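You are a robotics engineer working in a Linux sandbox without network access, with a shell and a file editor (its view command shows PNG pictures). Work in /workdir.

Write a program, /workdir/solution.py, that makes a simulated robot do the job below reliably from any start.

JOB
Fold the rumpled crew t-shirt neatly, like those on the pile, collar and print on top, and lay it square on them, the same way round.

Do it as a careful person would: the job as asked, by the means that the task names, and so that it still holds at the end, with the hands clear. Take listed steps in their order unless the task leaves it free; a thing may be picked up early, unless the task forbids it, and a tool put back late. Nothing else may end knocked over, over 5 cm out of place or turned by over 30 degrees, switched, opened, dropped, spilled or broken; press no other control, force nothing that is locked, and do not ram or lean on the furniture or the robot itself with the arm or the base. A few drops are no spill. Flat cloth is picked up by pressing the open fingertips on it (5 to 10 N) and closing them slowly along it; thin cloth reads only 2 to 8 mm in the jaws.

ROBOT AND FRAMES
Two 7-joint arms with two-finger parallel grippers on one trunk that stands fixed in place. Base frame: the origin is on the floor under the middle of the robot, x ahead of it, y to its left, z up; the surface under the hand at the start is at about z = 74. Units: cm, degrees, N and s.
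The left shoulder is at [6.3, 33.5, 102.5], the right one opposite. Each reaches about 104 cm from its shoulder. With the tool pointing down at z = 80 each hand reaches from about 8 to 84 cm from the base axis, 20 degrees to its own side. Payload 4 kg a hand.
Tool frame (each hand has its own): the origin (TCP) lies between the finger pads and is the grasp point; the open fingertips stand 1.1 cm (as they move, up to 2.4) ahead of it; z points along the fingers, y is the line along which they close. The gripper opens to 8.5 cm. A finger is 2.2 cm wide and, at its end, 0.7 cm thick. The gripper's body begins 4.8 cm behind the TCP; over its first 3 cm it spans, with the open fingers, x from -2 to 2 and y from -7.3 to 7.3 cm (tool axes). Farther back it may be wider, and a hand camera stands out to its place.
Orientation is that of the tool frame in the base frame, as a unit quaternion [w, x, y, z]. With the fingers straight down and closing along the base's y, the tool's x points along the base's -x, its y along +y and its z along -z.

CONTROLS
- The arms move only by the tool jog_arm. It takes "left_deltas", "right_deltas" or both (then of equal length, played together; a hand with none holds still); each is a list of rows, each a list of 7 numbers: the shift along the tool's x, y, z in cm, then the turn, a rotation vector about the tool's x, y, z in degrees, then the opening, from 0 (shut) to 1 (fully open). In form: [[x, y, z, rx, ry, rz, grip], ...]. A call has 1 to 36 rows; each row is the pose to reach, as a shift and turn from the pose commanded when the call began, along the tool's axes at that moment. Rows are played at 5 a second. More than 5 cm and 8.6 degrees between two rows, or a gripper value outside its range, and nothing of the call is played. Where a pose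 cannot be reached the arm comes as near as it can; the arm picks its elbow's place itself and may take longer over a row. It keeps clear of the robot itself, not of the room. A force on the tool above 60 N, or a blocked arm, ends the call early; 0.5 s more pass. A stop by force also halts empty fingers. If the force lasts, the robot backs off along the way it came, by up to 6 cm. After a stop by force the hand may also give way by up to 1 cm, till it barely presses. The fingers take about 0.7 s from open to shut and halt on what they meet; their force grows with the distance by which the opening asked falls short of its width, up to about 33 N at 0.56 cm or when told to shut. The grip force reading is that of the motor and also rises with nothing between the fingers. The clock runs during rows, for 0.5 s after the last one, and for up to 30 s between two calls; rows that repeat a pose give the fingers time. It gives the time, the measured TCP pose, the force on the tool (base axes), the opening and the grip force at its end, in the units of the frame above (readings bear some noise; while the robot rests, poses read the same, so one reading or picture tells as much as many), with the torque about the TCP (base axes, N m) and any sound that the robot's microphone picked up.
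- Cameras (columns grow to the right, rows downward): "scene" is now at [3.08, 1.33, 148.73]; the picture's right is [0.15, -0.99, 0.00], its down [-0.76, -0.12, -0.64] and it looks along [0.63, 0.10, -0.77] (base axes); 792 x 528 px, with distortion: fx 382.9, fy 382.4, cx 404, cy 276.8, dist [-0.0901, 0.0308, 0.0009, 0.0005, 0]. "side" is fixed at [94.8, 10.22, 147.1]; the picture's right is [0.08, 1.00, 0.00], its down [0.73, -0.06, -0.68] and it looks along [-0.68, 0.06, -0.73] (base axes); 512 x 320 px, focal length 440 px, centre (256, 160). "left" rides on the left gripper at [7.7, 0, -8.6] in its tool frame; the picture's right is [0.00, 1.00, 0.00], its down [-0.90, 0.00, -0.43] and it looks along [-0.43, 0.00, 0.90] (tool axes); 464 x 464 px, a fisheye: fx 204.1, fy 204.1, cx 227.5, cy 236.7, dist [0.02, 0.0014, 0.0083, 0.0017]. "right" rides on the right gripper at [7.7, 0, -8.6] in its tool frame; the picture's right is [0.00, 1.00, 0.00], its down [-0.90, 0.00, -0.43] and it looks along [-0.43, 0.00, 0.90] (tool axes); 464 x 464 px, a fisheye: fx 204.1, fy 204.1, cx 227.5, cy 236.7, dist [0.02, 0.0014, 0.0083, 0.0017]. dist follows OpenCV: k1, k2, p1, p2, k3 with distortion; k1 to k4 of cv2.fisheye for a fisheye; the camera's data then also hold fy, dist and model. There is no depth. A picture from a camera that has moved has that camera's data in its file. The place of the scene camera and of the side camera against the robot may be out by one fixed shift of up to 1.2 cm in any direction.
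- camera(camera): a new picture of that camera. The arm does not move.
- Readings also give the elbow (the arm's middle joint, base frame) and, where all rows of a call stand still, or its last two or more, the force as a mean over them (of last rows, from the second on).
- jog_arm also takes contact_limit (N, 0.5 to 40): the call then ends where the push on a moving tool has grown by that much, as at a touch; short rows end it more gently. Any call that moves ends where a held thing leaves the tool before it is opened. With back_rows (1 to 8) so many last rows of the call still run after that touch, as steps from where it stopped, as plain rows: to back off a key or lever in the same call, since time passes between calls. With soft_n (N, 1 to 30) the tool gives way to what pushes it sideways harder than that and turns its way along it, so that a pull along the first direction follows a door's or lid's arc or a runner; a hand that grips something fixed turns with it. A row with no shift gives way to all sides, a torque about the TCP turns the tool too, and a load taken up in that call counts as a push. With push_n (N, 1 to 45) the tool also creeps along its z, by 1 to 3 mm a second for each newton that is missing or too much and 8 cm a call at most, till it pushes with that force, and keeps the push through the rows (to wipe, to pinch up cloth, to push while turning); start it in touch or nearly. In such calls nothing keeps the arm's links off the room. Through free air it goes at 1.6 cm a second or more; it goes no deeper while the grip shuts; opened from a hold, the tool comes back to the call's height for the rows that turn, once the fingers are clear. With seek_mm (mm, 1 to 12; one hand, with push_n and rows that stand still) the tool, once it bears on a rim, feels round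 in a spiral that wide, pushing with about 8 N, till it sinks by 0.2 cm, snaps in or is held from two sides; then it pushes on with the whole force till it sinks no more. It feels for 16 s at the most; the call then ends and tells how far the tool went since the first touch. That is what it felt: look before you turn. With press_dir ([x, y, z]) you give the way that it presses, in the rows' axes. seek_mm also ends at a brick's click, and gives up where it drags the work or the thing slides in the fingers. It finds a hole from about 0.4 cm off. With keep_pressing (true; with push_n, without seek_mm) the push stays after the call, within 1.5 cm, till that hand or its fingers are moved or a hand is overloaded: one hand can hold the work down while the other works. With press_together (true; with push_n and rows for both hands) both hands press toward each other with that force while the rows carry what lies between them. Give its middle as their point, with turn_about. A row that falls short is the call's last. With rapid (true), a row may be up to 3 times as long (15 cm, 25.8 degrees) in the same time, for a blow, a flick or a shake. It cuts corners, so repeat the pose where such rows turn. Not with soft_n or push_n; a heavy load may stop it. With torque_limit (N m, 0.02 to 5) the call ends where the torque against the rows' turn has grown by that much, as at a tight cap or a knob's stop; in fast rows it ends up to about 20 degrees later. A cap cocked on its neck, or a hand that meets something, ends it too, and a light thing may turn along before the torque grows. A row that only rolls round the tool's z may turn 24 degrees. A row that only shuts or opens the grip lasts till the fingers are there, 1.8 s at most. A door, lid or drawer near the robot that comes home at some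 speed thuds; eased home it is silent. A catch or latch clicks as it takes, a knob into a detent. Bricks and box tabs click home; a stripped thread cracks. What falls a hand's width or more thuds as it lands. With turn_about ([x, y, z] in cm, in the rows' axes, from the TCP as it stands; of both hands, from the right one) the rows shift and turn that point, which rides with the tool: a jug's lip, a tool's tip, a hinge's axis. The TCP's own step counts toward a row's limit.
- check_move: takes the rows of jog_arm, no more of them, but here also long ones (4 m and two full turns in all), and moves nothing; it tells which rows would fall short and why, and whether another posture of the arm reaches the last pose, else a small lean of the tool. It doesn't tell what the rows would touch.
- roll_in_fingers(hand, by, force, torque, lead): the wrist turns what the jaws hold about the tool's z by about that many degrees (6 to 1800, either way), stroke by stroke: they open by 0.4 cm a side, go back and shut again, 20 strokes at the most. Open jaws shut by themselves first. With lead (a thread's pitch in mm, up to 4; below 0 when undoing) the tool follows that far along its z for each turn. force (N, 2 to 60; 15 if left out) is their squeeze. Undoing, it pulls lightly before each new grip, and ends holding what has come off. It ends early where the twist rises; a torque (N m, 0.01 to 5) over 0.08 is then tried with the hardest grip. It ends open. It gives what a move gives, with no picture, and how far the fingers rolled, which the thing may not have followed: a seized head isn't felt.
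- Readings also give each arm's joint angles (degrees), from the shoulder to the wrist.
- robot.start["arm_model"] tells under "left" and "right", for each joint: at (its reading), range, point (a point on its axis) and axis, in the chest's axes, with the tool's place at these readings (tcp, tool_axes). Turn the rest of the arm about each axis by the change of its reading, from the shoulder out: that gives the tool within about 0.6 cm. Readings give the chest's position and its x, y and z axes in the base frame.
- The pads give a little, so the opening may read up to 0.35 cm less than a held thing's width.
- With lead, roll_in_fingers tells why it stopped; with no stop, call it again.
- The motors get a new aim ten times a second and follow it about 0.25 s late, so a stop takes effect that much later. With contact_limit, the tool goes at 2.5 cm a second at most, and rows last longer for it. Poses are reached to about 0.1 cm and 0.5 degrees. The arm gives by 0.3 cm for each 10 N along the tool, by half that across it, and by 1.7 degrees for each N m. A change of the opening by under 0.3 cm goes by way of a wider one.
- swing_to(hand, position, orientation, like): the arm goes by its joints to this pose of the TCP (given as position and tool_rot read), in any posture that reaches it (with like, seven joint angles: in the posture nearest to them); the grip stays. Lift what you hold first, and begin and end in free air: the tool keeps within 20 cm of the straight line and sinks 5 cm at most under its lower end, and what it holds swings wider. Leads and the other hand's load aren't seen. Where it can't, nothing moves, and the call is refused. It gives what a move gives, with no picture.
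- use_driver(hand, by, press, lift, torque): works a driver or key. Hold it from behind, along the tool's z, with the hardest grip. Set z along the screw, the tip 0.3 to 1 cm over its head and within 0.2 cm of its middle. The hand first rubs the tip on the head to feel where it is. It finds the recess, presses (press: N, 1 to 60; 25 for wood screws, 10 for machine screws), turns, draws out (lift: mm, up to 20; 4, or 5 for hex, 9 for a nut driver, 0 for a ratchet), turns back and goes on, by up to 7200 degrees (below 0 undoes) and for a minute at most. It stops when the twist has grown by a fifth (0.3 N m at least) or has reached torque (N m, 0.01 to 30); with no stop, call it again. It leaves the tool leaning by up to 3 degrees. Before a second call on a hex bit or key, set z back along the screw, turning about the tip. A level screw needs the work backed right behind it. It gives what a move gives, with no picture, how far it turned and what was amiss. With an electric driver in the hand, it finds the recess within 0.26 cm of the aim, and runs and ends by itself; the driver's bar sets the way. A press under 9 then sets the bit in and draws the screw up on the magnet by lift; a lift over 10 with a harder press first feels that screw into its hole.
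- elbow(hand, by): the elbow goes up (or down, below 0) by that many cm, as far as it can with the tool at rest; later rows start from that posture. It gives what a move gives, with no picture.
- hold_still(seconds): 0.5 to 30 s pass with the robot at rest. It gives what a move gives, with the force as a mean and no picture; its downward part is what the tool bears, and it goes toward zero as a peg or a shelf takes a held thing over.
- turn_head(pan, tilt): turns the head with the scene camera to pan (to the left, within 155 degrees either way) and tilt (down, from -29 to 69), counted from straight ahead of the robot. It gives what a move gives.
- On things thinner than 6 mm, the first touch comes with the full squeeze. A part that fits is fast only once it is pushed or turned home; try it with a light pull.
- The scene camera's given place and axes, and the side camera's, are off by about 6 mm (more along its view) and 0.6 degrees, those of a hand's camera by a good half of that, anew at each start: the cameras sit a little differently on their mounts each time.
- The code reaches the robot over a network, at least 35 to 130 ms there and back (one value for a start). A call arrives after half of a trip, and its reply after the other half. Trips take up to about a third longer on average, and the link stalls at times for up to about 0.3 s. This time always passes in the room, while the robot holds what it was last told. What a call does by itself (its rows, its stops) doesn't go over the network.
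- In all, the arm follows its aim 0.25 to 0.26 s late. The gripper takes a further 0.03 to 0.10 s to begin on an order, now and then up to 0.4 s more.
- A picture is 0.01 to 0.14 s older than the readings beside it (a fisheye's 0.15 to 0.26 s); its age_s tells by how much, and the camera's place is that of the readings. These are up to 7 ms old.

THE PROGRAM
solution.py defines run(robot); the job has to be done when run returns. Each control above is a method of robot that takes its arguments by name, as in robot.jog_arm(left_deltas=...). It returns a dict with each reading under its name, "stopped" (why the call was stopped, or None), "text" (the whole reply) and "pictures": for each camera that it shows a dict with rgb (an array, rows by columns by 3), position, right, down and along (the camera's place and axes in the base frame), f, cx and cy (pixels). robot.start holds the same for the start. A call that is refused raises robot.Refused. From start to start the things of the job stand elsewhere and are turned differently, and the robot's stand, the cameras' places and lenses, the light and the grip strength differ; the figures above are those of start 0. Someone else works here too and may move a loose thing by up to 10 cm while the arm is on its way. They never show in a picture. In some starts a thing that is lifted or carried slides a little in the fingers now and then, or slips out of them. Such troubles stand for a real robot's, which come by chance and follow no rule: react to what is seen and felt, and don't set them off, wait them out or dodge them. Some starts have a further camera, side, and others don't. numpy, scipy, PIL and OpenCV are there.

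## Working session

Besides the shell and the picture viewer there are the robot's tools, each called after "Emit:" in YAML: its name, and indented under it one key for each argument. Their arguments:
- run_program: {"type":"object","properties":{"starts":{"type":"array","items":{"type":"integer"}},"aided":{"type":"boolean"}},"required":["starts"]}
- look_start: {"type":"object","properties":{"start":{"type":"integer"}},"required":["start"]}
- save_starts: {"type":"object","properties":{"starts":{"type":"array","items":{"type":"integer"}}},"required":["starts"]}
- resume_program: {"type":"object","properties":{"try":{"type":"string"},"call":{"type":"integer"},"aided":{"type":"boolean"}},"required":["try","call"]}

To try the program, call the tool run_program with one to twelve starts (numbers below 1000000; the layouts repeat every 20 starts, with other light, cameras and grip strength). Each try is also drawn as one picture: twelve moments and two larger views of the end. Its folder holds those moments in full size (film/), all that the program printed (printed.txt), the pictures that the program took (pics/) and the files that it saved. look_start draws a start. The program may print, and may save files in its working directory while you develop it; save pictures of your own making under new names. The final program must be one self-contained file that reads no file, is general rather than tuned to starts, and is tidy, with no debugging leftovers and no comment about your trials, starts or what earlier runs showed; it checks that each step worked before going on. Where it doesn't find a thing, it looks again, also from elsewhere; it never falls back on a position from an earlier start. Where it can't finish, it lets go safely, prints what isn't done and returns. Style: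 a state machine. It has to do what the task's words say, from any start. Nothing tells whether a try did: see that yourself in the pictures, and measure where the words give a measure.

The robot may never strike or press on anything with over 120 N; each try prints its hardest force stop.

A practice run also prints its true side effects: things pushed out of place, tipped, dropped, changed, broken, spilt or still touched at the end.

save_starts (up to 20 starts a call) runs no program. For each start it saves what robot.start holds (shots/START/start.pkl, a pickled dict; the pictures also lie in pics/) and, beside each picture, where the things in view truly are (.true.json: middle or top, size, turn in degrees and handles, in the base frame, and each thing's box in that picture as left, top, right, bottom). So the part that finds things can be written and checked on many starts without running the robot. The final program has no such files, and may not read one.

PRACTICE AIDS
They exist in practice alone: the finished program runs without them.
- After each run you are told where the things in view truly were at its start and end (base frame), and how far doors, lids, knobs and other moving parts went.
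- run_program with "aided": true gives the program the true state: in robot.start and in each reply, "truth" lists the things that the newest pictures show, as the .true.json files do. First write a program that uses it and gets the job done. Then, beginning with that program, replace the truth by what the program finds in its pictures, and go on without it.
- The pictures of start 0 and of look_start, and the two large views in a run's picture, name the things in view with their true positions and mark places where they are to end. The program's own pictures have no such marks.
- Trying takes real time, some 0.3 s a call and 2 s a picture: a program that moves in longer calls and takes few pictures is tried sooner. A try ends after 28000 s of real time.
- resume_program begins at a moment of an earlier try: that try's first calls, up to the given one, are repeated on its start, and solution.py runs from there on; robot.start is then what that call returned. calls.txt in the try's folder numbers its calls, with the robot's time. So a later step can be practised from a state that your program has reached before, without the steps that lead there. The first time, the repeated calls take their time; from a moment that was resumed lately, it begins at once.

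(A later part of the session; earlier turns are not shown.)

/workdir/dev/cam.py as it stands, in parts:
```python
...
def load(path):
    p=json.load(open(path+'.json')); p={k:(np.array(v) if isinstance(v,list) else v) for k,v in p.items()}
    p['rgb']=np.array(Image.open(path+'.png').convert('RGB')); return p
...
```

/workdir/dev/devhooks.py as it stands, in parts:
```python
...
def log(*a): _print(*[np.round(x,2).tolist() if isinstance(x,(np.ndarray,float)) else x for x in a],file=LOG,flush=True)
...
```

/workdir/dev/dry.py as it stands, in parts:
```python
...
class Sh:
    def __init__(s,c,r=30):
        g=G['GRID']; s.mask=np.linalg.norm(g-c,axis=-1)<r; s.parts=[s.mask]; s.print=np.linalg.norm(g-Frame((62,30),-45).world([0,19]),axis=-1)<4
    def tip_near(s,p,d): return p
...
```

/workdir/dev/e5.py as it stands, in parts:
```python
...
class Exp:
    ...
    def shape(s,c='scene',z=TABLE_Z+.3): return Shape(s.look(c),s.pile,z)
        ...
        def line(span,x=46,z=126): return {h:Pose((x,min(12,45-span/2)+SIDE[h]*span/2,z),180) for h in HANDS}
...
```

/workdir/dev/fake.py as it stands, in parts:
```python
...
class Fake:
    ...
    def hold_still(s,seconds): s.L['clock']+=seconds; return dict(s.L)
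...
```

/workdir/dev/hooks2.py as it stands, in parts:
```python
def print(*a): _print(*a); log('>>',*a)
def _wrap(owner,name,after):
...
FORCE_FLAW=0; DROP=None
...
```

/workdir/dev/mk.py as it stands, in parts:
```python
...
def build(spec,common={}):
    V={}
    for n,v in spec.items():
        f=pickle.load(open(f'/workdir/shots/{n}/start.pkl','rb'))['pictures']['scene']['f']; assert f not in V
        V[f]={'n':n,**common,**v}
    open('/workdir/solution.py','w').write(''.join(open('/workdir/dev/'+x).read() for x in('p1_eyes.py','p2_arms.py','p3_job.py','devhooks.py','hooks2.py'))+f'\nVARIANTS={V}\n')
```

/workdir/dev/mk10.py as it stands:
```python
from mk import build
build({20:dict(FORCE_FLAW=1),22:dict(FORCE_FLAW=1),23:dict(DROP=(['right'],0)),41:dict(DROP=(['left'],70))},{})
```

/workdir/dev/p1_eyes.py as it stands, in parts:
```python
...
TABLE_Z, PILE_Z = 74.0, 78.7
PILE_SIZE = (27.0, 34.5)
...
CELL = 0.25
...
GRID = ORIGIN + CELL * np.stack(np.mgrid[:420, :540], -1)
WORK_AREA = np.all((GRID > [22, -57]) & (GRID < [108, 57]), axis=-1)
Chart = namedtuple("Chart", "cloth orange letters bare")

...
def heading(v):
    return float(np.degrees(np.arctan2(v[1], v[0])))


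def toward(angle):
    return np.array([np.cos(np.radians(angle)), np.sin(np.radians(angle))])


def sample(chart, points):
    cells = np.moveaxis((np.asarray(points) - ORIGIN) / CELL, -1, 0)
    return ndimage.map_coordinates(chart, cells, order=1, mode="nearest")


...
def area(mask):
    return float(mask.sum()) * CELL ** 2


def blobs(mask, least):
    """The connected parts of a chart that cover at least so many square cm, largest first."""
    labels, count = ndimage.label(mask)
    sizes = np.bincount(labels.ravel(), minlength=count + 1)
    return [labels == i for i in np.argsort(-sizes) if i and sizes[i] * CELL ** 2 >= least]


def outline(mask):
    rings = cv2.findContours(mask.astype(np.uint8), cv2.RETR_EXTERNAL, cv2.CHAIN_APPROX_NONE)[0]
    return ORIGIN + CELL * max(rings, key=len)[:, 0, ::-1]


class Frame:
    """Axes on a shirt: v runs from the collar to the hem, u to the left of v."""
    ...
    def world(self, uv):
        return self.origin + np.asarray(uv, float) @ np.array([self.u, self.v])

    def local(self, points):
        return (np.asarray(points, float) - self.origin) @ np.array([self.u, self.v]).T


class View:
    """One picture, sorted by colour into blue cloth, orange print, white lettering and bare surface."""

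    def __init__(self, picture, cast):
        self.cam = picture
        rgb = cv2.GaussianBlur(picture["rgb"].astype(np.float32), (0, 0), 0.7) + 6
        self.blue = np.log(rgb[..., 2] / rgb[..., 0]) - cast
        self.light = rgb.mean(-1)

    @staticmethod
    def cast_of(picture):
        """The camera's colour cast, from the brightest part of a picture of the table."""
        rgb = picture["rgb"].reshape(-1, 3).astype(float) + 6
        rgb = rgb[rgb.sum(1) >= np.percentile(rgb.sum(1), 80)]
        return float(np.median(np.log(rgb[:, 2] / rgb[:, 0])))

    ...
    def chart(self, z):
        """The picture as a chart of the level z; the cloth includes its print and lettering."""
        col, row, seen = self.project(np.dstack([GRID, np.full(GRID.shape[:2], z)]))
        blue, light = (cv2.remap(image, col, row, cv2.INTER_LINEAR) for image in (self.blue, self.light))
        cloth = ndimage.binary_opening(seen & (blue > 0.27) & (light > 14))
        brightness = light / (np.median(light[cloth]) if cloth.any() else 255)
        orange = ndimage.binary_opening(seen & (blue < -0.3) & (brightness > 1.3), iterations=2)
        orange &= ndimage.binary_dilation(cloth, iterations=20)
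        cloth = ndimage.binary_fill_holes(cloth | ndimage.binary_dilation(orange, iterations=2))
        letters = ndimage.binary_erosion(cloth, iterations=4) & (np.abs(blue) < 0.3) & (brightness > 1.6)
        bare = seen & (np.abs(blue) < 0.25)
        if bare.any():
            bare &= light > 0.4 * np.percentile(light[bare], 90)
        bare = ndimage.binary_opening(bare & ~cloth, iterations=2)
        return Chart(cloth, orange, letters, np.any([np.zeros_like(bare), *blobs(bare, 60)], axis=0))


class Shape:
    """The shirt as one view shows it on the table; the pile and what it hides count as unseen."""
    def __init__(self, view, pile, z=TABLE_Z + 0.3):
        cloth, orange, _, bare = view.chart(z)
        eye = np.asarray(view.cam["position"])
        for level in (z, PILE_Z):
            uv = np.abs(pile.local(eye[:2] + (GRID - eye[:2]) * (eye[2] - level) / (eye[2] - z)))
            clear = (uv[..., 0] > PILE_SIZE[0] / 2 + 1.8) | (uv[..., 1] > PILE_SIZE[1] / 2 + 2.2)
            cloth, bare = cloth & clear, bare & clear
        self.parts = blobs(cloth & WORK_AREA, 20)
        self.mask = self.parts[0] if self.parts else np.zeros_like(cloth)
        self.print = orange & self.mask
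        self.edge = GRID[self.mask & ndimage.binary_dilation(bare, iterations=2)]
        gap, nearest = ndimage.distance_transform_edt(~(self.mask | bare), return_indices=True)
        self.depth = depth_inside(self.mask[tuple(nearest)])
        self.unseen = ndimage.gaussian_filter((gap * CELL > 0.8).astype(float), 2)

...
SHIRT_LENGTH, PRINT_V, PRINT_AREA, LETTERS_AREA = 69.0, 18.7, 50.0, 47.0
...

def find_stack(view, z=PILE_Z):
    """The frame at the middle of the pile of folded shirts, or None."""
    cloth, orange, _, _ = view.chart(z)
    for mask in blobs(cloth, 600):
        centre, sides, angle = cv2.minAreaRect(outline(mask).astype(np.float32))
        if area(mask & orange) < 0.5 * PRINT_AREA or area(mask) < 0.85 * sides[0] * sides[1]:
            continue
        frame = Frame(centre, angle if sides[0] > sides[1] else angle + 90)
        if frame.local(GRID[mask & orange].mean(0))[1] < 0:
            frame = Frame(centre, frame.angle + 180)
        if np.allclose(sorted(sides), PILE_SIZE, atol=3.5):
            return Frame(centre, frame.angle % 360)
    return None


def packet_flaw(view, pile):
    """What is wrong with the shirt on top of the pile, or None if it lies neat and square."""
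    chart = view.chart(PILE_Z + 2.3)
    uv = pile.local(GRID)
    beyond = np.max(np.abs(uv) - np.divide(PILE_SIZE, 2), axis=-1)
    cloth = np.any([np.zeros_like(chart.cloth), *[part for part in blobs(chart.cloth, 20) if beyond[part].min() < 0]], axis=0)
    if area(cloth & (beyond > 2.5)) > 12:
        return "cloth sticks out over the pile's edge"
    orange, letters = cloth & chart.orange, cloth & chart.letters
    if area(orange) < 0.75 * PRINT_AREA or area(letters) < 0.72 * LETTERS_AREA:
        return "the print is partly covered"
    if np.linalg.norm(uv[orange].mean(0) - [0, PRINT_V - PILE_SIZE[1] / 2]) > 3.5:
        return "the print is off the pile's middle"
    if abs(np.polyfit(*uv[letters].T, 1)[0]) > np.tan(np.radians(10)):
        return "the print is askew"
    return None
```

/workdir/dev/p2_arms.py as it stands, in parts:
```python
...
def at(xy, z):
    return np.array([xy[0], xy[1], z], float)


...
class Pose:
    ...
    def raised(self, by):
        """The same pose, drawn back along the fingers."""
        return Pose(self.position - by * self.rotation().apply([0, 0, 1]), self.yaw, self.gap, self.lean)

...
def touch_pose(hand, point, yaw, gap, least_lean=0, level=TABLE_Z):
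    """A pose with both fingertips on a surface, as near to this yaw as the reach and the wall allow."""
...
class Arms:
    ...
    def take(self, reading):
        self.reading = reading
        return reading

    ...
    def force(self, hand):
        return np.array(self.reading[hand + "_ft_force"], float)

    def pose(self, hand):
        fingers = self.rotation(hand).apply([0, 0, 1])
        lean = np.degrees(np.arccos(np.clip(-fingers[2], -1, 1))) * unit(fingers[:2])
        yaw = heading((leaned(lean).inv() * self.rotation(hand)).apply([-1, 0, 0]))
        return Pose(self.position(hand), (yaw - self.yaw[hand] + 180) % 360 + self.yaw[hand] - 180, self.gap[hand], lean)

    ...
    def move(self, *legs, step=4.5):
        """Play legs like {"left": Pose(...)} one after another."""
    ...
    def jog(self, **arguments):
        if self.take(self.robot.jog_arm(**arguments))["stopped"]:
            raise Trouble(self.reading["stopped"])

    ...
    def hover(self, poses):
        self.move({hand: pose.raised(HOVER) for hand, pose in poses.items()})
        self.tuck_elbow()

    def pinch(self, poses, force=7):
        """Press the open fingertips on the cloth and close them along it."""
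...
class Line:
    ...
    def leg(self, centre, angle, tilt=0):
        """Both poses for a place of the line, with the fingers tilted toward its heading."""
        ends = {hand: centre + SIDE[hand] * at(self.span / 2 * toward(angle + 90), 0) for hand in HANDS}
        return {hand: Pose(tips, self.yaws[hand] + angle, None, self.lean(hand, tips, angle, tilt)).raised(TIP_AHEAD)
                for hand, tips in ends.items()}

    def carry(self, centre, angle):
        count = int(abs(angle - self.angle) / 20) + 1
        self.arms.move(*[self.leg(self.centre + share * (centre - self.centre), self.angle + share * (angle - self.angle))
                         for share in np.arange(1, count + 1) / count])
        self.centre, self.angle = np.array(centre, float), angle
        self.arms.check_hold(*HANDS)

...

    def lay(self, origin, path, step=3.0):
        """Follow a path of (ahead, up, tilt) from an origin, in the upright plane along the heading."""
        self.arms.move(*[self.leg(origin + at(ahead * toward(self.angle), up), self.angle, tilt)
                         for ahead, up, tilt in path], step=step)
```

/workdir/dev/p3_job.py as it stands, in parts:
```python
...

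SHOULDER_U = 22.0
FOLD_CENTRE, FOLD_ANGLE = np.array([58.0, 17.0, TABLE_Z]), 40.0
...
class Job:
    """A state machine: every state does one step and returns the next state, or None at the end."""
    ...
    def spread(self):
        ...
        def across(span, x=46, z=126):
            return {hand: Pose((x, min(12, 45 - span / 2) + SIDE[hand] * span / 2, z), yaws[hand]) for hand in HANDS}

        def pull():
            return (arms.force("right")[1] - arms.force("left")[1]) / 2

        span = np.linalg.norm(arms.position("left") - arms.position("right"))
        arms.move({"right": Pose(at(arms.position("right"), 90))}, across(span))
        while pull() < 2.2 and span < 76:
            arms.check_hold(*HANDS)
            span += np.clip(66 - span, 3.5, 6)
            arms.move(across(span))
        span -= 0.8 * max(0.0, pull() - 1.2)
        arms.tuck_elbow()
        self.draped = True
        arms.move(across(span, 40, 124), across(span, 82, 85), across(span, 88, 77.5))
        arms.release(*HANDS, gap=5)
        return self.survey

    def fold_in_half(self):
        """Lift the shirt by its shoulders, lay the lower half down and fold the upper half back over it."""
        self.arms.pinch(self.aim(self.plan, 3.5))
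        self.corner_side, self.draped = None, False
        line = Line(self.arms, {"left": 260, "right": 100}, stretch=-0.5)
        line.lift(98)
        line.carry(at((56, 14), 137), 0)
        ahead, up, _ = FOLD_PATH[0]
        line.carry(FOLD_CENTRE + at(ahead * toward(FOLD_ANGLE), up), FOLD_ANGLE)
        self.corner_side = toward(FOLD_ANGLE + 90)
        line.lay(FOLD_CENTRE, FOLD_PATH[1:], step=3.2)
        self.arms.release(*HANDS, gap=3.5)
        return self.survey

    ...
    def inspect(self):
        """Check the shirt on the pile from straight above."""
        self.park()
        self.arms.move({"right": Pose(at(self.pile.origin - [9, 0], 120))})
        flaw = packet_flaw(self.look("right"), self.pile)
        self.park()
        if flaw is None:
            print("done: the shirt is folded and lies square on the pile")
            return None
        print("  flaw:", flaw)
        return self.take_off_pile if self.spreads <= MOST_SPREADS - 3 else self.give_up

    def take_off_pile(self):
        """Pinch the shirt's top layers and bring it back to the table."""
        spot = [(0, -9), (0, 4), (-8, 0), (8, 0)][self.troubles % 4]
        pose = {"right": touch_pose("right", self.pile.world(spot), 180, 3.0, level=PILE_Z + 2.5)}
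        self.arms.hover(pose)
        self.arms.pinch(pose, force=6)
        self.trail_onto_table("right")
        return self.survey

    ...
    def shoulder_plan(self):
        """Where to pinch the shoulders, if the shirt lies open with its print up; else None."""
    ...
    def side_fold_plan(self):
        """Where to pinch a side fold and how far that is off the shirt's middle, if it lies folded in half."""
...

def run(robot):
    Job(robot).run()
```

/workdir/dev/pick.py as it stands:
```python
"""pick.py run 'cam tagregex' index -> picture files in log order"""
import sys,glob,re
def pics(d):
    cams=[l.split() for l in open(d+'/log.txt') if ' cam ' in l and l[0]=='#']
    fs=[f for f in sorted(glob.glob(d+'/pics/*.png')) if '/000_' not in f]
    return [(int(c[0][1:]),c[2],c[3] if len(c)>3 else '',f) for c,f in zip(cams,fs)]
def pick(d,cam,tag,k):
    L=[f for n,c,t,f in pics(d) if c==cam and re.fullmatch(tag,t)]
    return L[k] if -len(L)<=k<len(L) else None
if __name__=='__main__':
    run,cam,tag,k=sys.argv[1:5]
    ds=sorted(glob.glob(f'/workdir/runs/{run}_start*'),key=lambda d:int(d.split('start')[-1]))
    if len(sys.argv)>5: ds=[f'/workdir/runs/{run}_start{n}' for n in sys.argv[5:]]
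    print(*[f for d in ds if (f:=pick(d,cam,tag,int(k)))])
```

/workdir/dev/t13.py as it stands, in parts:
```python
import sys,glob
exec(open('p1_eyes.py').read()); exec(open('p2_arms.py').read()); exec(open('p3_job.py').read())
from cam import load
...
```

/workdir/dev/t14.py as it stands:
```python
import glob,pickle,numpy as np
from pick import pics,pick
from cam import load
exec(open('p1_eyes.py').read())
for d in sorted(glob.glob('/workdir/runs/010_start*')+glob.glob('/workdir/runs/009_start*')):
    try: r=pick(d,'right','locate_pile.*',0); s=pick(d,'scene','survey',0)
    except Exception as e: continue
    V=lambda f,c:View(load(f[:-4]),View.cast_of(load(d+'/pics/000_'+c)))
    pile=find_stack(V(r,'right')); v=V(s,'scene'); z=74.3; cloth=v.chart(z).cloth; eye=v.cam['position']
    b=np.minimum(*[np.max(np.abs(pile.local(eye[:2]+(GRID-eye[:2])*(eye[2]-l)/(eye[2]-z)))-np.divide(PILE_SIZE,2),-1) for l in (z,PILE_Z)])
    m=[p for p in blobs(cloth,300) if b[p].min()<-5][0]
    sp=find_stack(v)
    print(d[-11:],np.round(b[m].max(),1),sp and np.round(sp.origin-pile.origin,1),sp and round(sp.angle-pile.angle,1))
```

```bash
cd /workdir/dev; cp p1_eyes.py p1_v10.py; cp p2_arms.py p2_v10.py; cp p3_job.py p3_v10.py; python3 - <<'EOF'
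def sub(f,pairs):
    s=open(f).read()
    for a,b in pairs:
        assert s.count(a)==1,(f,a,s.count(a)); s=s.replace(a,b)
    open(f,'w').write(s)
sub('p1_eyes.py',[
('"cloth orange letters bare")','"cloth orange letters bare creases")'),
('''        return Chart(cloth, orange, letters, np.any([np.zeros_like(bare), *blobs(bare, 60)], axis=0))''',
'''        creases = 1 - light / (ndimage.grey_closing(light, size=9) + 1e-6)
        return Chart(cloth, orange, letters, np.any([np.zeros_like(bare), *blobs(bare, 60)], axis=0), creases)'''),
('''        cloth, orange, _, bare = view.chart(z)
        eye = np.asarray(view.cam["position"])
''','''        cloth, orange, _, bare, self.creases = view.chart(z)
        eye = np.asarray(view.cam["position"])
        margin = 1.0 + 0.035 * np.linalg.norm(eye - [*pile.origin, PILE_Z])
'''),
('''            uv = np.abs(pile.local(eye[:2] + (GRID - eye[:2]) * (eye[2] - level) / (eye[2] - z)))
            clear = (uv[..., 0] > PILE_SIZE[0] / 2 + 1.8) | (uv[..., 1] > PILE_SIZE[1] / 2 + 2.2)
''','''            clear = beyond_pile(pile, eye[:2] + (GRID - eye[:2]) * (eye[2] - level) / (eye[2] - z)) > margin
'''),
('''class View:
''','''def beyond_pile(pile, points):
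    """How far points lie outside the pile's outline."""
    return np.max(np.abs(pile.local(points)) - np.divide(PILE_SIZE, 2), axis=-1)


class View:
'''),
('''    cloth, orange, _, _ = view.chart(z)
''','''    cloth, orange, letters, _, _ = view.chart(z)
'''),
('''        if area(mask & orange) < 0.5 * PRINT_AREA or area(mask) < 0.85 * sides[0] * sides[1]:''',
'''        if min(area(mask & orange), area(mask & letters)) < 0.5 * PRINT_AREA or area(mask) < 0.85 * sides[0] * sides[1]:'''),
('''        if frame.local(GRID[mask & orange].mean(0))[1] < 0:''','''        if (GRID[mask & letters].mean(0) - GRID[mask & orange].mean(0)) @ frame.v < 0:'''),
('''    uv = pile.local(GRID)
    beyond = np.max(np.abs(uv) - np.divide(PILE_SIZE, 2), axis=-1)
''','''    uv, beyond = pile.local(GRID), beyond_pile(pile, GRID)
'''),
('''        return "the print is askew"
''','''        return "the print is askew"
    if max(shoulder_creases(chart.creases, Frame(GRID[orange].mean(0) - PRINT_V * pile.v, pile.angle))) > 0.2:
        return "the collar does not lie flat"
'''),
('''def find_stack(''','''def shoulder_creases(creases, frame):
    """How dark the deepest crease across the chest is on each side; a collar tucked under makes a dark one."""
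    patch = np.stack(np.meshgrid(np.arange(8, 12, CELL), np.arange(5, 13, CELL)), -1)
    return [sample(creases, frame.world(patch * [side, 1])).max(0).mean() for side in (1, -1)]


def find_stack('''),
])
sub('p2_arms.py',[
('''    def lay(self,''','''    def tighten(self, force):
        """Draw the hands apart in small steps till the line pulls with this force."""
        for _ in range(8):
            self.arms.move(*6 * [self.leg(self.centre, self.angle)])
            if self.arms.pull(self.angle) > force:
                break
            self.span += 0.7

    def lay(self,'''),
('''    def pose(self, hand):''','''    def pull(self, angle=0):
        """The tension between the hands, when the line between them faces this heading."""
        return (self.force("right") - self.force("left"))[:2] @ toward(angle + 90) / 2

    def pose(self, hand):'''),
])
sub('p3_job.py',[
('''        def pull():
            return (arms.force("right")[1] - arms.force("left")[1]) / 2

''',''),
('while pull() < 2.2','while arms.pull() < 2.2'),
('max(0.0, pull() - 1.2)','max(0.0, arms.pull() - 1.2)'),
('''        line.carry(at((56, 14), 137), 0)
''','''        line.carry(at((56, 14), 137), 0)
        line.tighten(SHOULDER_PULL)
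'''),
('SHOULDER_U = 22.0','SHOULDER_U, SHOULDER_PULL = 22.0, 1.0'),
('180, 3.0, level=PILE_Z + 2.5)}','180, 6.0, level=PILE_Z + 1.0)}'),
('self.arms.pinch(pose, force=6)','self.arms.pinch(pose)'),
('[(0, -9), (0, 4), (-8, 0), (8, 0)]','[(-7, 3), (7, 3), (0, 9), (0, -4)]'),
('''            return None
        first, last =''','''            return None
        if min(shoulder_creases(self.shape.creases, frame)) > 0.26:
            return None
        first, last ='''),
])
s=open('hooks2.py').read()
s=s.replace("def run(robot):","""PAT=[]
_inspect0=Job.inspect
def inspect(s):
    global PAT
    r=_inspect0(s)
    if r is None:
        A=s.arms
        for u,v,gap,f in PAT:
            P={'right':touch_pose('right',s.pile.world((u,v)),180,gap,level=PILE_Z+1.5)}
            A.hover(P); A.move({'right':P['right'].raised(0)},step=2)
            for _ in range(3):
                A.jog(push_n=f,right_deltas=[[0,0,0,0,0,0,gap/8.5]]*5)
                if A.force('right')[2]>.6*f: break
            A.move({'right':P['right'].raised(15)}); A.take(s.robot.hold_still(seconds=1)); log('patted',u,v)
        if PAT: PAT=[]; return _inspect0(s)
    return r
Job.inspect=inspect
_wrap(Arms,'pull',lambda r,*a:log('pull',float(r)))
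_wrap(None,'shoulder_creases',lambda r,*a:log('creases',np.array(r)))
def run(robot):""")
open('hooks2.py','w').write(s)
open('mk11.py','w').write('''from mk import build
A=[(11,14,0,5)]; B=[(11,14,3,6),(11,6,3,6),(-11,14,3,6)]; C=[(9,13,8,6)]
build({0:dict(PAT=A),1:dict(PAT=B),3:dict(PAT=C,SHOULDER_PULL=1.6),5:dict(PAT=A,SHOULDER_PULL=1.6),8:dict(PAT=B),10:dict(PAT=C),13:dict(PAT=A),14:dict(PAT=B,SHOULDER_PULL=1.6),16:dict(PAT=C),105:dict(PAT=A,SHOULDER_PULL=1.6),106:dict(FORCE_FLAW=1),1007:dict(PAT=B)},{})
''')
EOF
python3 mk11.py; python3 dry.py 0 56 -30 -10 1 | uniq; sed -i 's/cloth=v.chart(z).cloth/cloth=v.chart(z).cloth/' t14.py; python3 t14.py | awk '{print $NF}' | tr '\n' ' '; cat t13.py
```

```text
get ready
survey
spread
  corner [90. 45.]
survey
fold in half
survey
crash
-0.5 -0.5 -0.4 -0.5 -0.2 0.1 -0.9 -1.1 -0.2 0.0 -0.0 -1.6 -1.6 0.1 -1.2 -0.5 -1.1 -1.5 -0.3 0.1 -0.2 -0.3 -0.4 -0.4 import sys,glob
exec(open('p1_eyes.py').read()); exec(open('p2_arms.py').read()); exec(open('p3_job.py').read())
from cam import load
from pick import pick
for run,tags in(('007',None),('009',1)):
 for n in range(12):
    d=f'/workdir/runs/{run}_start{n}'; cast=View.cast_of(load(d+'/pics/000_right')); R=sorted(glob.glob(d+'/pics/*_right.png'))
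    F=find_stack(View(load(R[1][:-4]),cast)); v=View(load(R[-1][:-4]),cast); c=v.chart(81)
    F2=Frame(F.world([-1.8,0]),F.angle)
    out=[run,n,packet_flaw(v,F2),round(area(c.orange)),round(area(c.letters))]
    if tags:
        sc=View.cast_of(load(d+'/pics/000_scene')); J=Job.__new__(Job)
        for k in range(3):
            f=pick(d,'scene','survey',k); V=View(load(f[:-4]),sc); J.shape=Shape(V,F)
            out+=['|',round(area(J.shape.print)),bool(J.side_fold_plan()),bool(J.shoulder_plan())]
        f=pick(d,'scene','_snap.*',0); a=find_stack(V); b=f and find_stack(View(load(f[:-4]),sc))
        out+=[a and 1,b and a and (b.origin-a.origin).round(1)]
    print(*out)
```

```bash
cd /workdir/dev; tail -5 log.txt | cut -c1-150; sed -i "s/s.parts=\[s.mask\];/s.parts=[s.mask]; s.creases=s.mask*0.;/" dry.py; python3 dry.py 0 56 -30 -10 1 | uniq; cat > t17.py <<'EOF'
import sys,glob
exec(open('p1_eyes.py').read()); exec(open('p2_arms.py').read()); exec(open('p3_job.py').read())
from cam import load
from pick import pick,pics
for d in sorted(sum([glob.glob(f'/workdir/runs/{r}_start*') for r in sys.argv[1:]],[])):
    P=pics(d); V=lambda f,c:View(load(f[:-4]),View.cast_of(load(d+'/pics/000_'+c)))
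    pile=find_stack(V(pick(d,'right','locate_pile.*',0),'right')); J=Job.__new__(Job); out=[]
    for i,(n,c,t,f) in enumerate(P):
        if c=='scene' and t=='survey':
            J.shape=Shape(V(f,c),pile); nxt=P[i+1][2] if i+1<len(P) else ''
            was='side' if 'fold_sides' in nxt else 'half' if 'fold_in_half' in nxt else '-'
            now='side' if J.side_fold_plan() else 'half' if J.shoulder_plan() else '-'
            out.append(was+('%d'%area(J.shape.mask) if was=='side' else '') if was==now else f'!!{was}>{now}')
        if c=='right' and t.startswith('inspect'): out.append(packet_flaw(V(f,c),pile))
    print(d[-11:],*out)
EOF
python3 t17.py 010
```

```text
  File "<string>", line 559, in run
  File "<string>", line 648, in survey
  File "<string>", line 823, in side_fold_plan
AttributeError: 'Sh' object has no attribute 'creases'

get ready
survey
spread
  corner [90. 45.]
survey
fold in half
survey
fold sides onto pile
  !! arms near 17.9 L 1.9 [47.0, -9.0, 119.0] R 1.4 [54.0, -24.0, 124.0] tcp [42.0, -22.0, 91.0] relbow [41.0, -29.0, 126.0]
  !! arms near 16.3 L 2.2 [47.0, -0.0, 109.0] R 1.2 [52.0, -15.0, 115.0] tcp [44.0, -11.0, 89.0] relbow [44.0, -18.0, 113.0]
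inspect
done: the shirt is folded and lies square on the pile
010_start12 - half side1742 None
010_start13 - - - - - - - - - -
010_start14 - half side1709 None
010_start15 - half side1651 None
010_start16 - half side1743 None
010_start17 - half side1746 None
010_start18 - half side1642 None
010_start19 - half side1649 None
010_start20 - half side1706 None - - - - half side1718 None
010_start22 - half side1693 None - the print is partly covered - - - - half !!side>- the collar does not lie flat
010_start23 - half - - - - - half side1794 None
010_start41 - half side1694 - - half side1847 None
```

Emit:
run_program:
  starts: [0,1,3,5,8,10,13,14,16,105,106,1007]
  aided: true

```text
start 0: the program ran to its end; ended at 171 s after 87 calls; force stops 0; side effects: none; picture: runs/011_start0/film.png
truly, at the start (base frame, cm): blue crew t-shirt middle [57.7, 14.7, 78.4], its own corners (two of the hem, then the upper outer ends) [[48.3, 13.9, 74.4], [58.7, 16.6, 74.2], [49.6, 2.2, 75.2], [50.8, 20.7, 74.1]], the middle of its top edge [68.6, 11.6, 74.5], 12% lying open; folded crew t-shirt middle [54.3, -33.7, 77.7], turned -79.0 degrees; folded crew t-shirt middle [54.5, -32.5, 75.7], turned -82.0 degrees; shirt board middle [54.1, -33.5, 74.4], turned -81.0 degrees
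truly, at the end (base frame, cm): blue crew t-shirt middle [53.5, -33.5, 79.8], its own corners (two of the hem, then the upper outer ends) [[66.0, -24.0, 78.9], [69.7, -38.6, 78.9], [56.2, -30.7, 78.8], [60.4, -34.2, 79.0]], the middle of its top edge [70.6, -31.5, 79.3], 30% lying open; folded crew t-shirt middle [54.3, -33.7, 77.7], turned -79.0 degrees; folded crew t-shirt middle [54.5, -32.5, 75.7], turned -82.0 degrees
get ready
survey
spread
survey
fold in half
survey
fold sides onto pile
inspect
done: the shirt is folded and lies square on the pile
done: the shirt is folded and lies square on the pile

start 1: the program ran to its end; ended at 170 s after 92 calls; force stops 0; side effects: none; picture: runs/011_start1/film.png
truly, at the start (base frame, cm): blue crew t-shirt middle [59.3, 10.2, 78.4], its own corners (two of the hem, then the upper outer ends) [[68.7, 11.0, 74.4], [58.3, 8.4, 74.2], [67.4, 22.8, 75.2], [66.2, 4.3, 74.1]], the middle of its top edge [48.4, 13.4, 74.5], 12% lying open; folded crew t-shirt middle [56.0, -34.1, 77.7], turned -94.0 degrees; folded crew t-shirt middle [56.5, -34.2, 75.7], turned -96.0 degrees; shirt board middle [55.9, -33.8, 74.4], turned -95.0 degrees
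truly, at the end (base frame, cm): blue crew t-shirt middle [55.0, -33.3, 79.8], its own corners (two of the hem, then the upper outer ends) [[70.2, -30.6, 79.7], [69.1, -41.4, 78.9], [58.8, -32.8, 79.1], [61.4, -36.2, 79.7]], the middle of its top edge [70.9, -35.8, 79.2], 29% lying open; folded crew t-shirt middle [56.0, -34.1, 77.7], turned -94.0 degrees; folded crew t-shirt middle [56.5, -34.2, 75.7], turned -96.0 degrees
get ready
survey
spread
survey
fold in half
survey
fold sides onto pile
inspect
done: the shirt is folded and lies square on the pile
done: the shirt is folded and lies square on the pile

start 3: the program ran to its end; ended at 169 s after 87 calls; force stops 0; side effects: none; picture: runs/011_start3/film.png
truly, at the start (base frame, cm): blue crew t-shirt middle [57.7, 14.8, 78.4], its own corners (two of the hem, then the upper outer ends) [[48.3, 13.9, 74.4], [58.7, 16.6, 74.2], [49.6, 2.2, 75.2], [50.8, 20.7, 74.1]], the middle of its top edge [68.6, 11.6, 74.5], 12% lying open; folded crew t-shirt middle [56.4, -33.1, 77.7], turned -96.0 degrees; folded crew t-shirt middle [56.9, -33.3, 75.7], turned -99.0 degrees; shirt board middle [56.3, -32.9, 74.4], turned -98.0 degrees
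truly, at the end (base frame, cm): blue crew t-shirt middle [54.1, -33.2, 79.9], its own corners (two of the hem, then the upper outer ends) [[69.9, -29.8, 78.9], [65.0, -38.2, 78.8], [58.9, -31.9, 78.9], [59.6, -37.2, 79.6]], the middle of its top edge [71.3, -35.4, 78.9], 30% lying open; folded crew t-shirt middle [56.4, -33.1, 77.7], turned -96.0 degrees; folded crew t-shirt middle [56.9, -33.3, 75.7], turned -99.0 degrees
get ready
survey
spread
survey
fold in half
survey
fold sides onto pile
inspect
done: the shirt is folded and lies square on the pile
done: the shirt is folded and lies square on the pile

start 5: the program ran to its end; ended at 174 s after 87 calls; force stops 0; side effects: none; picture: runs/011_start5/film.png
truly, at the start (base frame, cm): blue crew t-shirt middle [57.7, 14.7, 78.4], its own corners (two of the hem, then the upper outer ends) [[48.3, 13.9, 74.4], [58.7, 16.6, 74.2], [49.6, 2.2, 75.2], [50.8, 20.7, 74.1]], the middle of its top edge [68.6, 11.6, 74.5], 12% lying open
truly, at the end (base frame, cm): blue crew t-shirt middle [50.3, -38.0, 80.0], its own corners (two of the hem, then the upper outer ends) [[64.7, -31.7, 78.9], [61.4, -40.7, 78.9], [54.8, -34.7, 78.8], [56.3, -40.9, 79.7]], the middle of its top edge [68.3, -39.5, 78.9], 29% lying open; folded crew t-shirt middle [51.4, -38.0, 77.7], turned -89.0 degrees; folded crew t-shirt middle [52.0, -37.5, 75.7], turned -91.0 degrees
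get ready
survey
spread
survey
fold in half
survey
fold sides onto pile
inspect
done: the shirt is folded and lies square on the pile
done: the shirt is folded and lies square on the pile

start 8: the program ran to its end; ended at 203 s after 99 calls; force stops 0; side effects: none; picture: runs/011_start8/film.png
truly, at the start (base frame, cm): blue crew t-shirt middle [57.7, 14.8, 78.4], its own corners (two of the hem, then the upper outer ends) [[48.3, 13.9, 74.4], [58.7, 16.6, 74.2], [49.6, 2.2, 75.2], [50.8, 20.7, 74.1]], the middle of its top edge [68.6, 11.6, 74.5], 12% lying open
truly, at the end (base frame, cm): blue crew t-shirt middle [54.3, -37.5, 79.8], its own corners (two of the hem, then the upper outer ends) [[68.4, -33.4, 78.9], [66.6, -41.7, 78.9], [57.8, -34.1, 78.8], [60.9, -39.7, 79.4]], the middle of its top edge [71.3, -36.7, 78.9], 29% lying open; folded crew t-shirt middle [54.9, -37.9, 77.7], turned -85.0 degrees; folded crew t-shirt middle [55.2, -37.0, 75.7], turned -87.0 degrees
get ready
survey
spread
survey
fold in half
survey
fold sides onto pile
inspect
done: the shirt is folded and lies square on the pile
done: the shirt is folded and lies square on the pile

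start 10: the program ran to its end; ended at 206 s after 110 calls; force stops 0; side effects: none; picture: runs/011_start10/film.png
truly, at the start (base frame, cm): blue crew t-shirt middle [59.3, 10.2, 78.4], its own corners (two of the hem, then the upper outer ends) [[68.7, 11.0, 74.4], [58.3, 8.4, 74.2], [67.4, 22.8, 75.2], [66.2, 4.3, 74.1]], the middle of its top edge [48.4, 13.4, 74.5], 12% lying open; folded crew t-shirt middle [53.2, -38.9, 77.7], turned -95.0 degrees; folded crew t-shirt middle [53.7, -39.1, 75.7], turned -98.0 degrees
truly, at the end (base frame, cm): blue crew t-shirt middle [53.3, -39.2, 79.9], its own corners (two of the hem, then the upper outer ends) [[67.8, -34.9, 78.9], [66.0, -42.8, 78.9], [58.7, -37.7, 78.8], [57.5, -42.5, 80.1]], the middle of its top edge [70.7, -41.1, 78.9], 29% lying open; folded crew t-shirt middle [53.2, -38.9, 77.7], turned -95.0 degrees; folded crew t-shirt middle [53.7, -39.1, 75.7], turned -98.0 degrees
get ready
survey
spread
survey
spread
survey
fold in half
survey
fold sides onto pile
inspect
done: the shirt is folded and lies square on the pile
done: the shirt is folded and lies square on the pile

start 13: the program ran to its end; ended at 159 s after 85 calls; force stops 0; side effects: none; picture: runs/011_start13/film.png
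truly, at the start (base frame, cm): blue crew t-shirt middle [57.7, 14.7, 78.4], its own corners (two of the hem, then the upper outer ends) [[48.3, 13.9, 74.4], [58.7, 16.6, 74.2], [49.6, 2.2, 75.2], [50.8, 20.7, 74.1]], the middle of its top edge [68.6, 11.6, 74.5], 12% lying open; folded crew t-shirt middle [53.9, -36.2, 77.7], turned -92.0 degrees; folded crew t-shirt middle [54.4, -36.2, 75.7], turned -95.0 degrees; shirt board middle [53.7, -36.0, 74.4], turned -93.0 degrees
truly, at the end (base frame, cm): blue crew t-shirt middle [52.7, -36.0, 79.9], its own corners (two of the hem, then the upper outer ends) [[67.6, -30.6, 78.9], [65.5, -41.9, 78.8], [58.3, -33.4, 78.8], [57.6, -38.2, 79.6]], the middle of its top edge [70.0, -37.2, 78.9], 29% lying open; folded crew t-shirt middle [53.9, -36.2, 77.7], turned -92.0 degrees; folded crew t-shirt middle [54.4, -36.2, 75.7], turned -95.0 degrees
get ready
survey
spread
survey
fold in half
survey
fold sides onto pile
inspect
done: the shirt is folded and lies square on the pile
done: the shirt is folded and lies square on the pile

start 14: the program ran to its end; ended at 190 s after 100 calls; force stops 0; side effects: none; picture: runs/011_start14/film.png
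truly, at the start (base frame, cm): blue crew t-shirt middle [57.7, 14.7, 78.4], its own corners (two of the hem, then the upper outer ends) [[48.3, 13.9, 74.4], [58.7, 16.6, 74.2], [49.6, 2.2, 75.2], [50.8, 20.7, 74.1]], the middle of its top edge [68.6, 11.6, 74.5], 12% lying open; folded crew t-shirt middle [55.8, -30.5, 77.7], turned -99.0 degrees; folded crew t-shirt middle [56.2, -30.3, 75.7], turned -102.0 degrees; shirt board middle [55.7, -30.3, 74.4], turned -101.0 degrees
truly, at the end (base frame, cm): blue crew t-shirt middle [55.2, -30.1, 79.9], its own corners (two of the hem, then the upper outer ends) [[67.3, -32.5, 78.9], [68.1, -42.8, 78.9], [60.1, -27.1, 78.9], [59.3, -32.6, 79.6]], the middle of its top edge [71.5, -33.2, 79.1], 29% lying open; folded crew t-shirt middle [55.8, -30.5, 77.7], turned -99.0 degrees; folded crew t-shirt middle [56.2, -30.3, 75.7], turned -102.0 degrees
get ready
survey
spread
survey
fold in half
survey
fold sides onto pile
inspect
done: the shirt is folded and lies square on the pile
done: the shirt is folded and lies square on the pile

start 16: the program ran to its end; ended at 398 s after 199 calls; force stops 0; side effects: none; picture: runs/011_start16/film.png
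truly, at the start (base frame, cm): blue crew t-shirt middle [57.7, 14.8, 78.4], its own corners (two of the hem, then the upper outer ends) [[48.3, 13.9, 74.4], [58.7, 16.6, 74.2], [49.6, 2.2, 75.2], [50.8, 20.7, 74.1]], the middle of its top edge [68.6, 11.6, 74.5], 12% lying open
truly, at the end (base frame, cm): blue crew t-shirt middle [51.6, -39.7, 80.0], its own corners (two of the hem, then the upper outer ends) [[66.7, -29.5, 78.9], [63.0, -40.7, 78.9], [57.3, -36.5, 79.4], [56.7, -41.2, 80.1]], the middle of its top edge [67.5, -37.7, 79.1], 29% lying open; folded crew t-shirt middle [52.4, -39.5, 77.7], turned -85.0 degrees; folded crew t-shirt middle [52.8, -38.6, 75.7], turned -88.0 degrees
get ready
survey
spread
  trouble: stopped in row 9 (right hand): the held thing left the tool; the commanded pose is now the measured one
recover
survey
spread
survey
spread
survey
spread
survey
spread
survey
fold in half
survey
fold sides onto pile
inspect
done: the shirt is folded and lies square on the pile
  trouble: stopped in row 3 (right hand): the held thing left the tool; the commanded pose is now the measured one
recover
survey
inspect
done: the shirt is folded and lies square on the pile
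done: the shirt is folded and lies square on the pile

start 105: the program ran to its end; ended at 171 s after 87 calls; force stops 0; side effects: none; picture: runs/011_start105/film.png
truly, at the start (base frame, cm): blue crew t-shirt middle [57.7, 14.7, 78.4], its own corners (two of the hem, then the upper outer ends) [[48.3, 13.9, 74.4], [58.7, 16.6, 74.2], [49.6, 2.2, 75.2], [50.8, 20.7, 74.1]], the middle of its top edge [68.6, 11.6, 74.5], 12% lying open
truly, at the end (base frame, cm): blue crew t-shirt middle [49.7, -37.1, 80.0], its own corners (two of the hem, then the upper outer ends) [[64.6, -33.1, 79.2], [62.9, -44.1, 78.9], [52.6, -35.5, 78.8], [55.6, -39.0, 79.7]], the middle of its top edge [66.4, -37.9, 79.2], 29% lying open; folded crew t-shirt middle [51.4, -38.0, 77.7], turned -89.0 degrees; folded crew t-shirt middle [52.0, -37.5, 75.7], turned -91.0 degrees
get ready
survey
spread
survey
fold in half
survey
fold sides onto pile
inspect
done: the shirt is folded and lies square on the pile
done: the shirt is folded and lies square on the pile

start 106: the program ran to its end; ended at 302 s after 152 calls; force stops 0; side effects: none; picture: runs/011_start106/film.png
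truly, at the start (base frame, cm): blue crew t-shirt middle [59.3, 10.2, 78.4], its own corners (two of the hem, then the upper outer ends) [[68.7, 11.0, 74.4], [58.3, 8.4, 74.2], [67.4, 22.8, 75.2], [66.2, 4.3, 74.1]], the middle of its top edge [48.4, 13.4, 74.5], 12% lying open; folded crew t-shirt middle [55.5, -32.3, 77.7], turned -87.0 degrees; folded crew t-shirt middle [55.9, -31.6, 75.7], turned -90.0 degrees; shirt board middle [55.4, -32.0, 74.4], turned -89.0 degrees
truly, at the end (base frame, cm): blue crew t-shirt middle [53.4, -32.3, 79.9], its own corners (two of the hem, then the upper outer ends) [[66.9, -28.2, 79.1], [65.3, -38.1, 79.2], [58.3, -30.3, 79.3], [59.1, -36.0, 79.7]], the middle of its top edge [69.3, -30.9, 79.0], 29% lying open; folded crew t-shirt middle [55.5, -32.3, 77.7], turned -87.0 degrees; folded crew t-shirt middle [55.9, -31.6, 75.7], turned -90.0 degrees
get ready
survey
spread
survey
fold in half
survey
fold sides onto pile
inspect
  flaw: forced
take off pile
survey
spread
survey
fold in half
survey
fold sides onto pile
inspect
done: the shirt is folded and lies square on the pile

start 1007: the program ran to its end; ended at 190 s after 94 calls; force stops 0; side effects: none; picture: runs/011_start1007/film.png
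truly, at the start (base frame, cm): blue crew t-shirt middle [57.7, 14.8, 78.4], its own corners (two of the hem, then the upper outer ends) [[48.3, 13.9, 74.4], [58.7, 16.6, 74.2], [49.6, 2.2, 75.2], [50.8, 20.7, 74.1]], the middle of its top edge [68.6, 11.6, 74.5], 12% lying open
truly, at the end (base frame, cm): blue crew t-shirt middle [53.3, -31.5, 79.9], its own corners (two of the hem, then the upper outer ends) [[68.0, -28.2, 78.9], [64.9, -39.2, 78.8], [57.9, -29.0, 79.2], [59.1, -33.2, 79.6]], the middle of its top edge [70.5, -33.6, 78.9], 30% lying open; folded crew t-shirt middle [54.4, -31.7, 77.7], turned -94.0 degrees; folded crew t-shirt middle [54.9, -31.9, 75.7], turned -97.0 degrees
get ready
survey
spread
survey
fold in half
survey
fold sides onto pile
inspect
done: the shirt is folded and lies square on the pile
done: the shirt is folded and lies square on the pile
```

```bash
cd /workdir/dev; python3 meas.py 011; python3 - <<'EOF'
import glob,re,numpy as np
for d in sorted(glob.glob('/workdir/runs/011_start*'),key=lambda d:int(d.split('start')[-1])):
    L=open(d+'/log.txt').read().split('\n'); print(d[-13:],L[0]); out=[]; own=None; pulls=[]
    for i,l in enumerate(L):
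        if ' own ' in l: own=l
        if 'tighten' in l and l.startswith('#'):
            m=re.search(r'\| l (\[.*?\]) F(\[.*?\]) gap (\S+).*\| r (\[.*?\]) F(\[.*?\]) gap (\S+)',l); a,b=np.array(eval(m[1])),np.array(eval(m[4]))
            o=L[i+1] if ' own ' in L[i+1] else own; n=eval(re.search(r'neck (\[.*?\])',o)[1])
            pulls.append((round(np.linalg.norm(a-b),1),round((a[2]+b[2])/2-n[2],1),round((eval(m[5])[1]-eval(m[2])[1])/2,1)))
        if l.startswith(('flaw','patted')): out.append(l+' top '+own.split()[-1])
        if l.startswith('creases'): out.append(l[8:])
    print('   ',pulls); print('   ',out)
EOF
```

```text
ns/011_start0 {'n': 0, 'PAT': [(11, 14, 0, 5)]}
    [(np.float64(42.4), np.float64(5.9), -0.1), (np.float64(43.1), np.float64(5.0), 0.4), (np.float64(43.7), np.float64(3.8), 0.2), (np.float64(44.3), np.float64(2.3), 0.9), (np.float64(45.0), np.float64(1.0), 1.5)]
    ['[0.029999999329447746, 0.029999999329447746]', '[0.019999999552965164, 0.03999999910593033]', 'flaw None top 82.8', 'patted 11 14 top 82.8', '[0.029999999329447746, 0.03999999910593033]', 'flaw None top 82.8']
ns/011_start1 {'n': 1, 'PAT': [(11, 14, 3, 6), (11, 6, 3, 6), (-11, 14, 3, 6)]}
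    [(np.float64(43.1), np.float64(6.8), 0.4), (np.float64(43.7), np.float64(5.7), 0.6), (np.float64(44.6), np.float64(4.3), 1.1)]
    ['[0.05999999865889549, 0.03999999910593033]', '[0.019999999552965164, 0.05000000074505806]', 'flaw None top 83.2', 'patted 11 14 top 82.6', 'patted 11 6 top 82.6', 'patted -11 14 top 82.3', '[0.019999999552965164, 0.05999999865889549]', 'flaw None top 82.3']
ns/011_start3 {'n': 3, 'PAT': [(9, 13, 8, 6)], 'SHOULDER_PULL': 1.6}
    [(np.float64(43.6), np.float64(6.9), 0.3), (np.float64(44.3), np.float64(6.0), 0.5), (np.float64(45.0), np.float64(4.7), 1.1), (np.float64(45.6), np.float64(3.3), 1.6), (np.float64(46.4), np.float64(1.8), 2.3)]
    ['[0.029999999329447746, 0.019999999552965164]', '[0.029999999329447746, 0.05000000074505806]', 'flaw None top 83.5', 'patted 9 13 top 83.4', '[0.029999999329447746, 0.05000000074505806]', 'flaw None top 83.4']
ns/011_start5 {'n': 5, 'PAT': [(11, 14, 0, 5)], 'SHOULDER_PULL': 1.6}
    [(np.float64(43.5), np.float64(6.3), 1.0), (np.float64(44.0), np.float64(5.8), 0.9), (np.float64(44.6), np.float64(4.8), 0.7), (np.float64(45.5), np.float64(3.2), 1.5), (np.float64(46.2), np.float64(1.9), 1.4), (np.float64(46.7), np.float64(1.0), 2.0)]
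    ['[0.029999999329447746, 0.019999999552965164]', '[0.019999999552965164, 0.05000000074505806]', 'flaw None top 83.8', 'patted 11 14 top 83.8', '[0.019999999552965164, 0.05999999865889549]', 'flaw None top 83.8']
ns/011_start8 {'n': 8, 'PAT': [(11, 14, 3, 6), (11, 6, 3, 6), (-11, 14, 3, 6)]}
    [(np.float64(43.7), np.float64(7.8), 0.6), (np.float64(44.4), np.float64(7.0), 0.5), (np.float64(45.1), np.float64(5.7), 0.6), (np.float64(45.9), np.float64(4.2), 1.6)]
    ['[0.029999999329447746, 0.07999999821186066]', '[0.019999999552965164, 0.05000000074505806]', 'flaw None top 85.0', 'patted 11 14 top 84.0', 'patted 11 6 top 83.6', 'patted -11 14 top 83.6', '[0.019999999552965164, 0.05000000074505806]', 'flaw None top 83.6']
s/011_start10 {'n': 10, 'PAT': [(9, 13, 8, 6)]}
    [(np.float64(42.8), np.float64(9.2), 0.1), (np.float64(43.6), np.float64(8.7), 0.4), (np.float64(44.3), np.float64(7.9), 0.0), (np.float64(45.1), np.float64(7.3), 0.7), (np.float64(45.8), np.float64(6.1), 0.8), (np.float64(46.4), np.float64(5.0), 1.1)]
    ['[0.019999999552965164, 0.019999999552965164]', '[0.019999999552965164, 0.05000000074505806]', 'flaw None top 83.9', 'patted 9 13 top 83.9', '[0.009999999776482582, 0.03999999910593033]', 'flaw None top 83.9']
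s/011_start13 {'n': 13, 'PAT': [(11, 14, 0, 5)]}
    [(np.float64(44.3), np.float64(7.6), 0.9), (np.float64(45.1), np.float64(6.7), 0.1), (np.float64(45.6), np.float64(6.0), 1.1)]
    ['[0.03999999910593033, 0.019999999552965164]', '[0.019999999552965164, 0.07000000029802322]', 'flaw None top 84.2', 'patted 11 14 top 84.3', '[0.019999999552965164, 0.07000000029802322]', 'flaw None top 84.3']
s/011_start14 {'n': 14, 'PAT': [(11, 14, 3, 6), (11, 6, 3, 6), (-11, 14, 3, 6)], 'SHOULDER_PULL': 1.6}
    [(np.float64(42.1), np.float64(6.9), -0.2), (np.float64(42.6), np.float64(6.2), -0.1), (np.float64(43.5), np.float64(4.3), 0.8), (np.float64(44.1), np.float64(3.1), 0.7), (np.float64(44.8), np.float64(2.0), 2.1)]
    ['[0.029999999329447746, 0.09000000357627869]', '[0.019999999552965164, 0.03999999910593033]', 'flaw None top 85.1', 'patted 11 14 top 83.0', 'patted 11 6 top 83.0', 'patted -11 14 top 83.0', '[0.019999999552965164, 0.03999999910593033]', 'flaw None top 83.0']
s/011_start16 {'n': 16, 'PAT': [(9, 13, 8, 6)]}
    [(np.float64(42.2), np.float64(6.9), 1.0), (np.float64(42.8), np.float64(6.4), 0.7), (np.float64(43.6), np.float64(5.7), -0.4), (np.float64(44.1), np.float64(4.8), 1.1)]
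    ['[0.12999999523162842, 0.05999999865889549]', '[0.029999999329447746, 0.05000000074505806]', 'flaw None top 85.0', '[0.029999999329447746, 0.03999999910593033]', 'flaw None top 83.6', 'patted 9 13 top 83.3', '[0.03999999910593033, 0.05000000074505806]', 'flaw None top 83.3']
/011_start105 {'n': 105, 'PAT': [(11, 14, 0, 5)], 'SHOULDER_PULL': 1.6}
    [(np.float64(42.6), np.float64(6.2), 0.4), (np.float64(43.5), np.float64(4.8), 0.6), (np.float64(44.1), np.float64(3.5), 0.6), (np.float64(44.8), np.float64(2.0), 1.1), (np.float64(45.3), np.float64(1.1), 1.4), (np.float64(45.9), np.float64(1.2), 2.5)]
    ['[0.05000000074505806, 0.20000000298023224]', '[0.019999999552965164, 0.03999999910593033]', 'flaw None top 83.2', 'patted 11 14 top 83.1', '[0.019999999552965164, 0.03999999910593033]', 'flaw None top 83.1']
/011_start106 {'n': 106, 'FORCE_FLAW': 1}
    [(np.float64(42.2), np.float64(6.3), 0.3), (np.float64(43.0), np.float64(5.3), 0.1), (np.float64(43.6), np.float64(4.6), 1.1), (np.float64(43.1), np.float64(8.2), 0.6), (np.float64(43.8), np.float64(7.4), 0.7), (np.float64(44.5), np.float64(6.6), 0.6), (np.float64(45.2), np.float64(5.5), 1.5)]
    ['[0.07999999821186066, 0.07999999821186066]', '[0.019999999552965164, 0.029999999329447746]', 'flaw None top 84.4', '[0.07999999821186066, 0.10000000149011612]', '[0.05000000074505806, 0.029999999329447746]', 'flaw None top 83.0']
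011_start1007 {'n': 1007, 'PAT': [(11, 14, 3, 6), (11, 6, 3, 6), (-11, 14, 3, 6)]}
    [(np.float64(43.3), np.float64(6.8), 1.0), (np.float64(44.0), np.float64(5.5), 1.3)]
    ['[0.029999999329447746, 0.03999999910593033]', '[0.029999999329447746, 0.07999999821186066]', 'flaw None top 83.8', 'patted 11 14 top 83.7', 'patted 11 6 top 83.7', 'patted -11 14 top 82.8', '[0.029999999329447746, 0.07000000029802322]', 'flaw None top 82.8']Traceback (most recent call last):
  File "/workdir/dev/meas.py", line 21, in <module>
    v=View(load(f[:-4]),cast); cloth,orange,_,_=v.chart(81.)
                               ^^^^^^^^^^^^^^^^
ValueError: too many values to unpack (expected 4)
```

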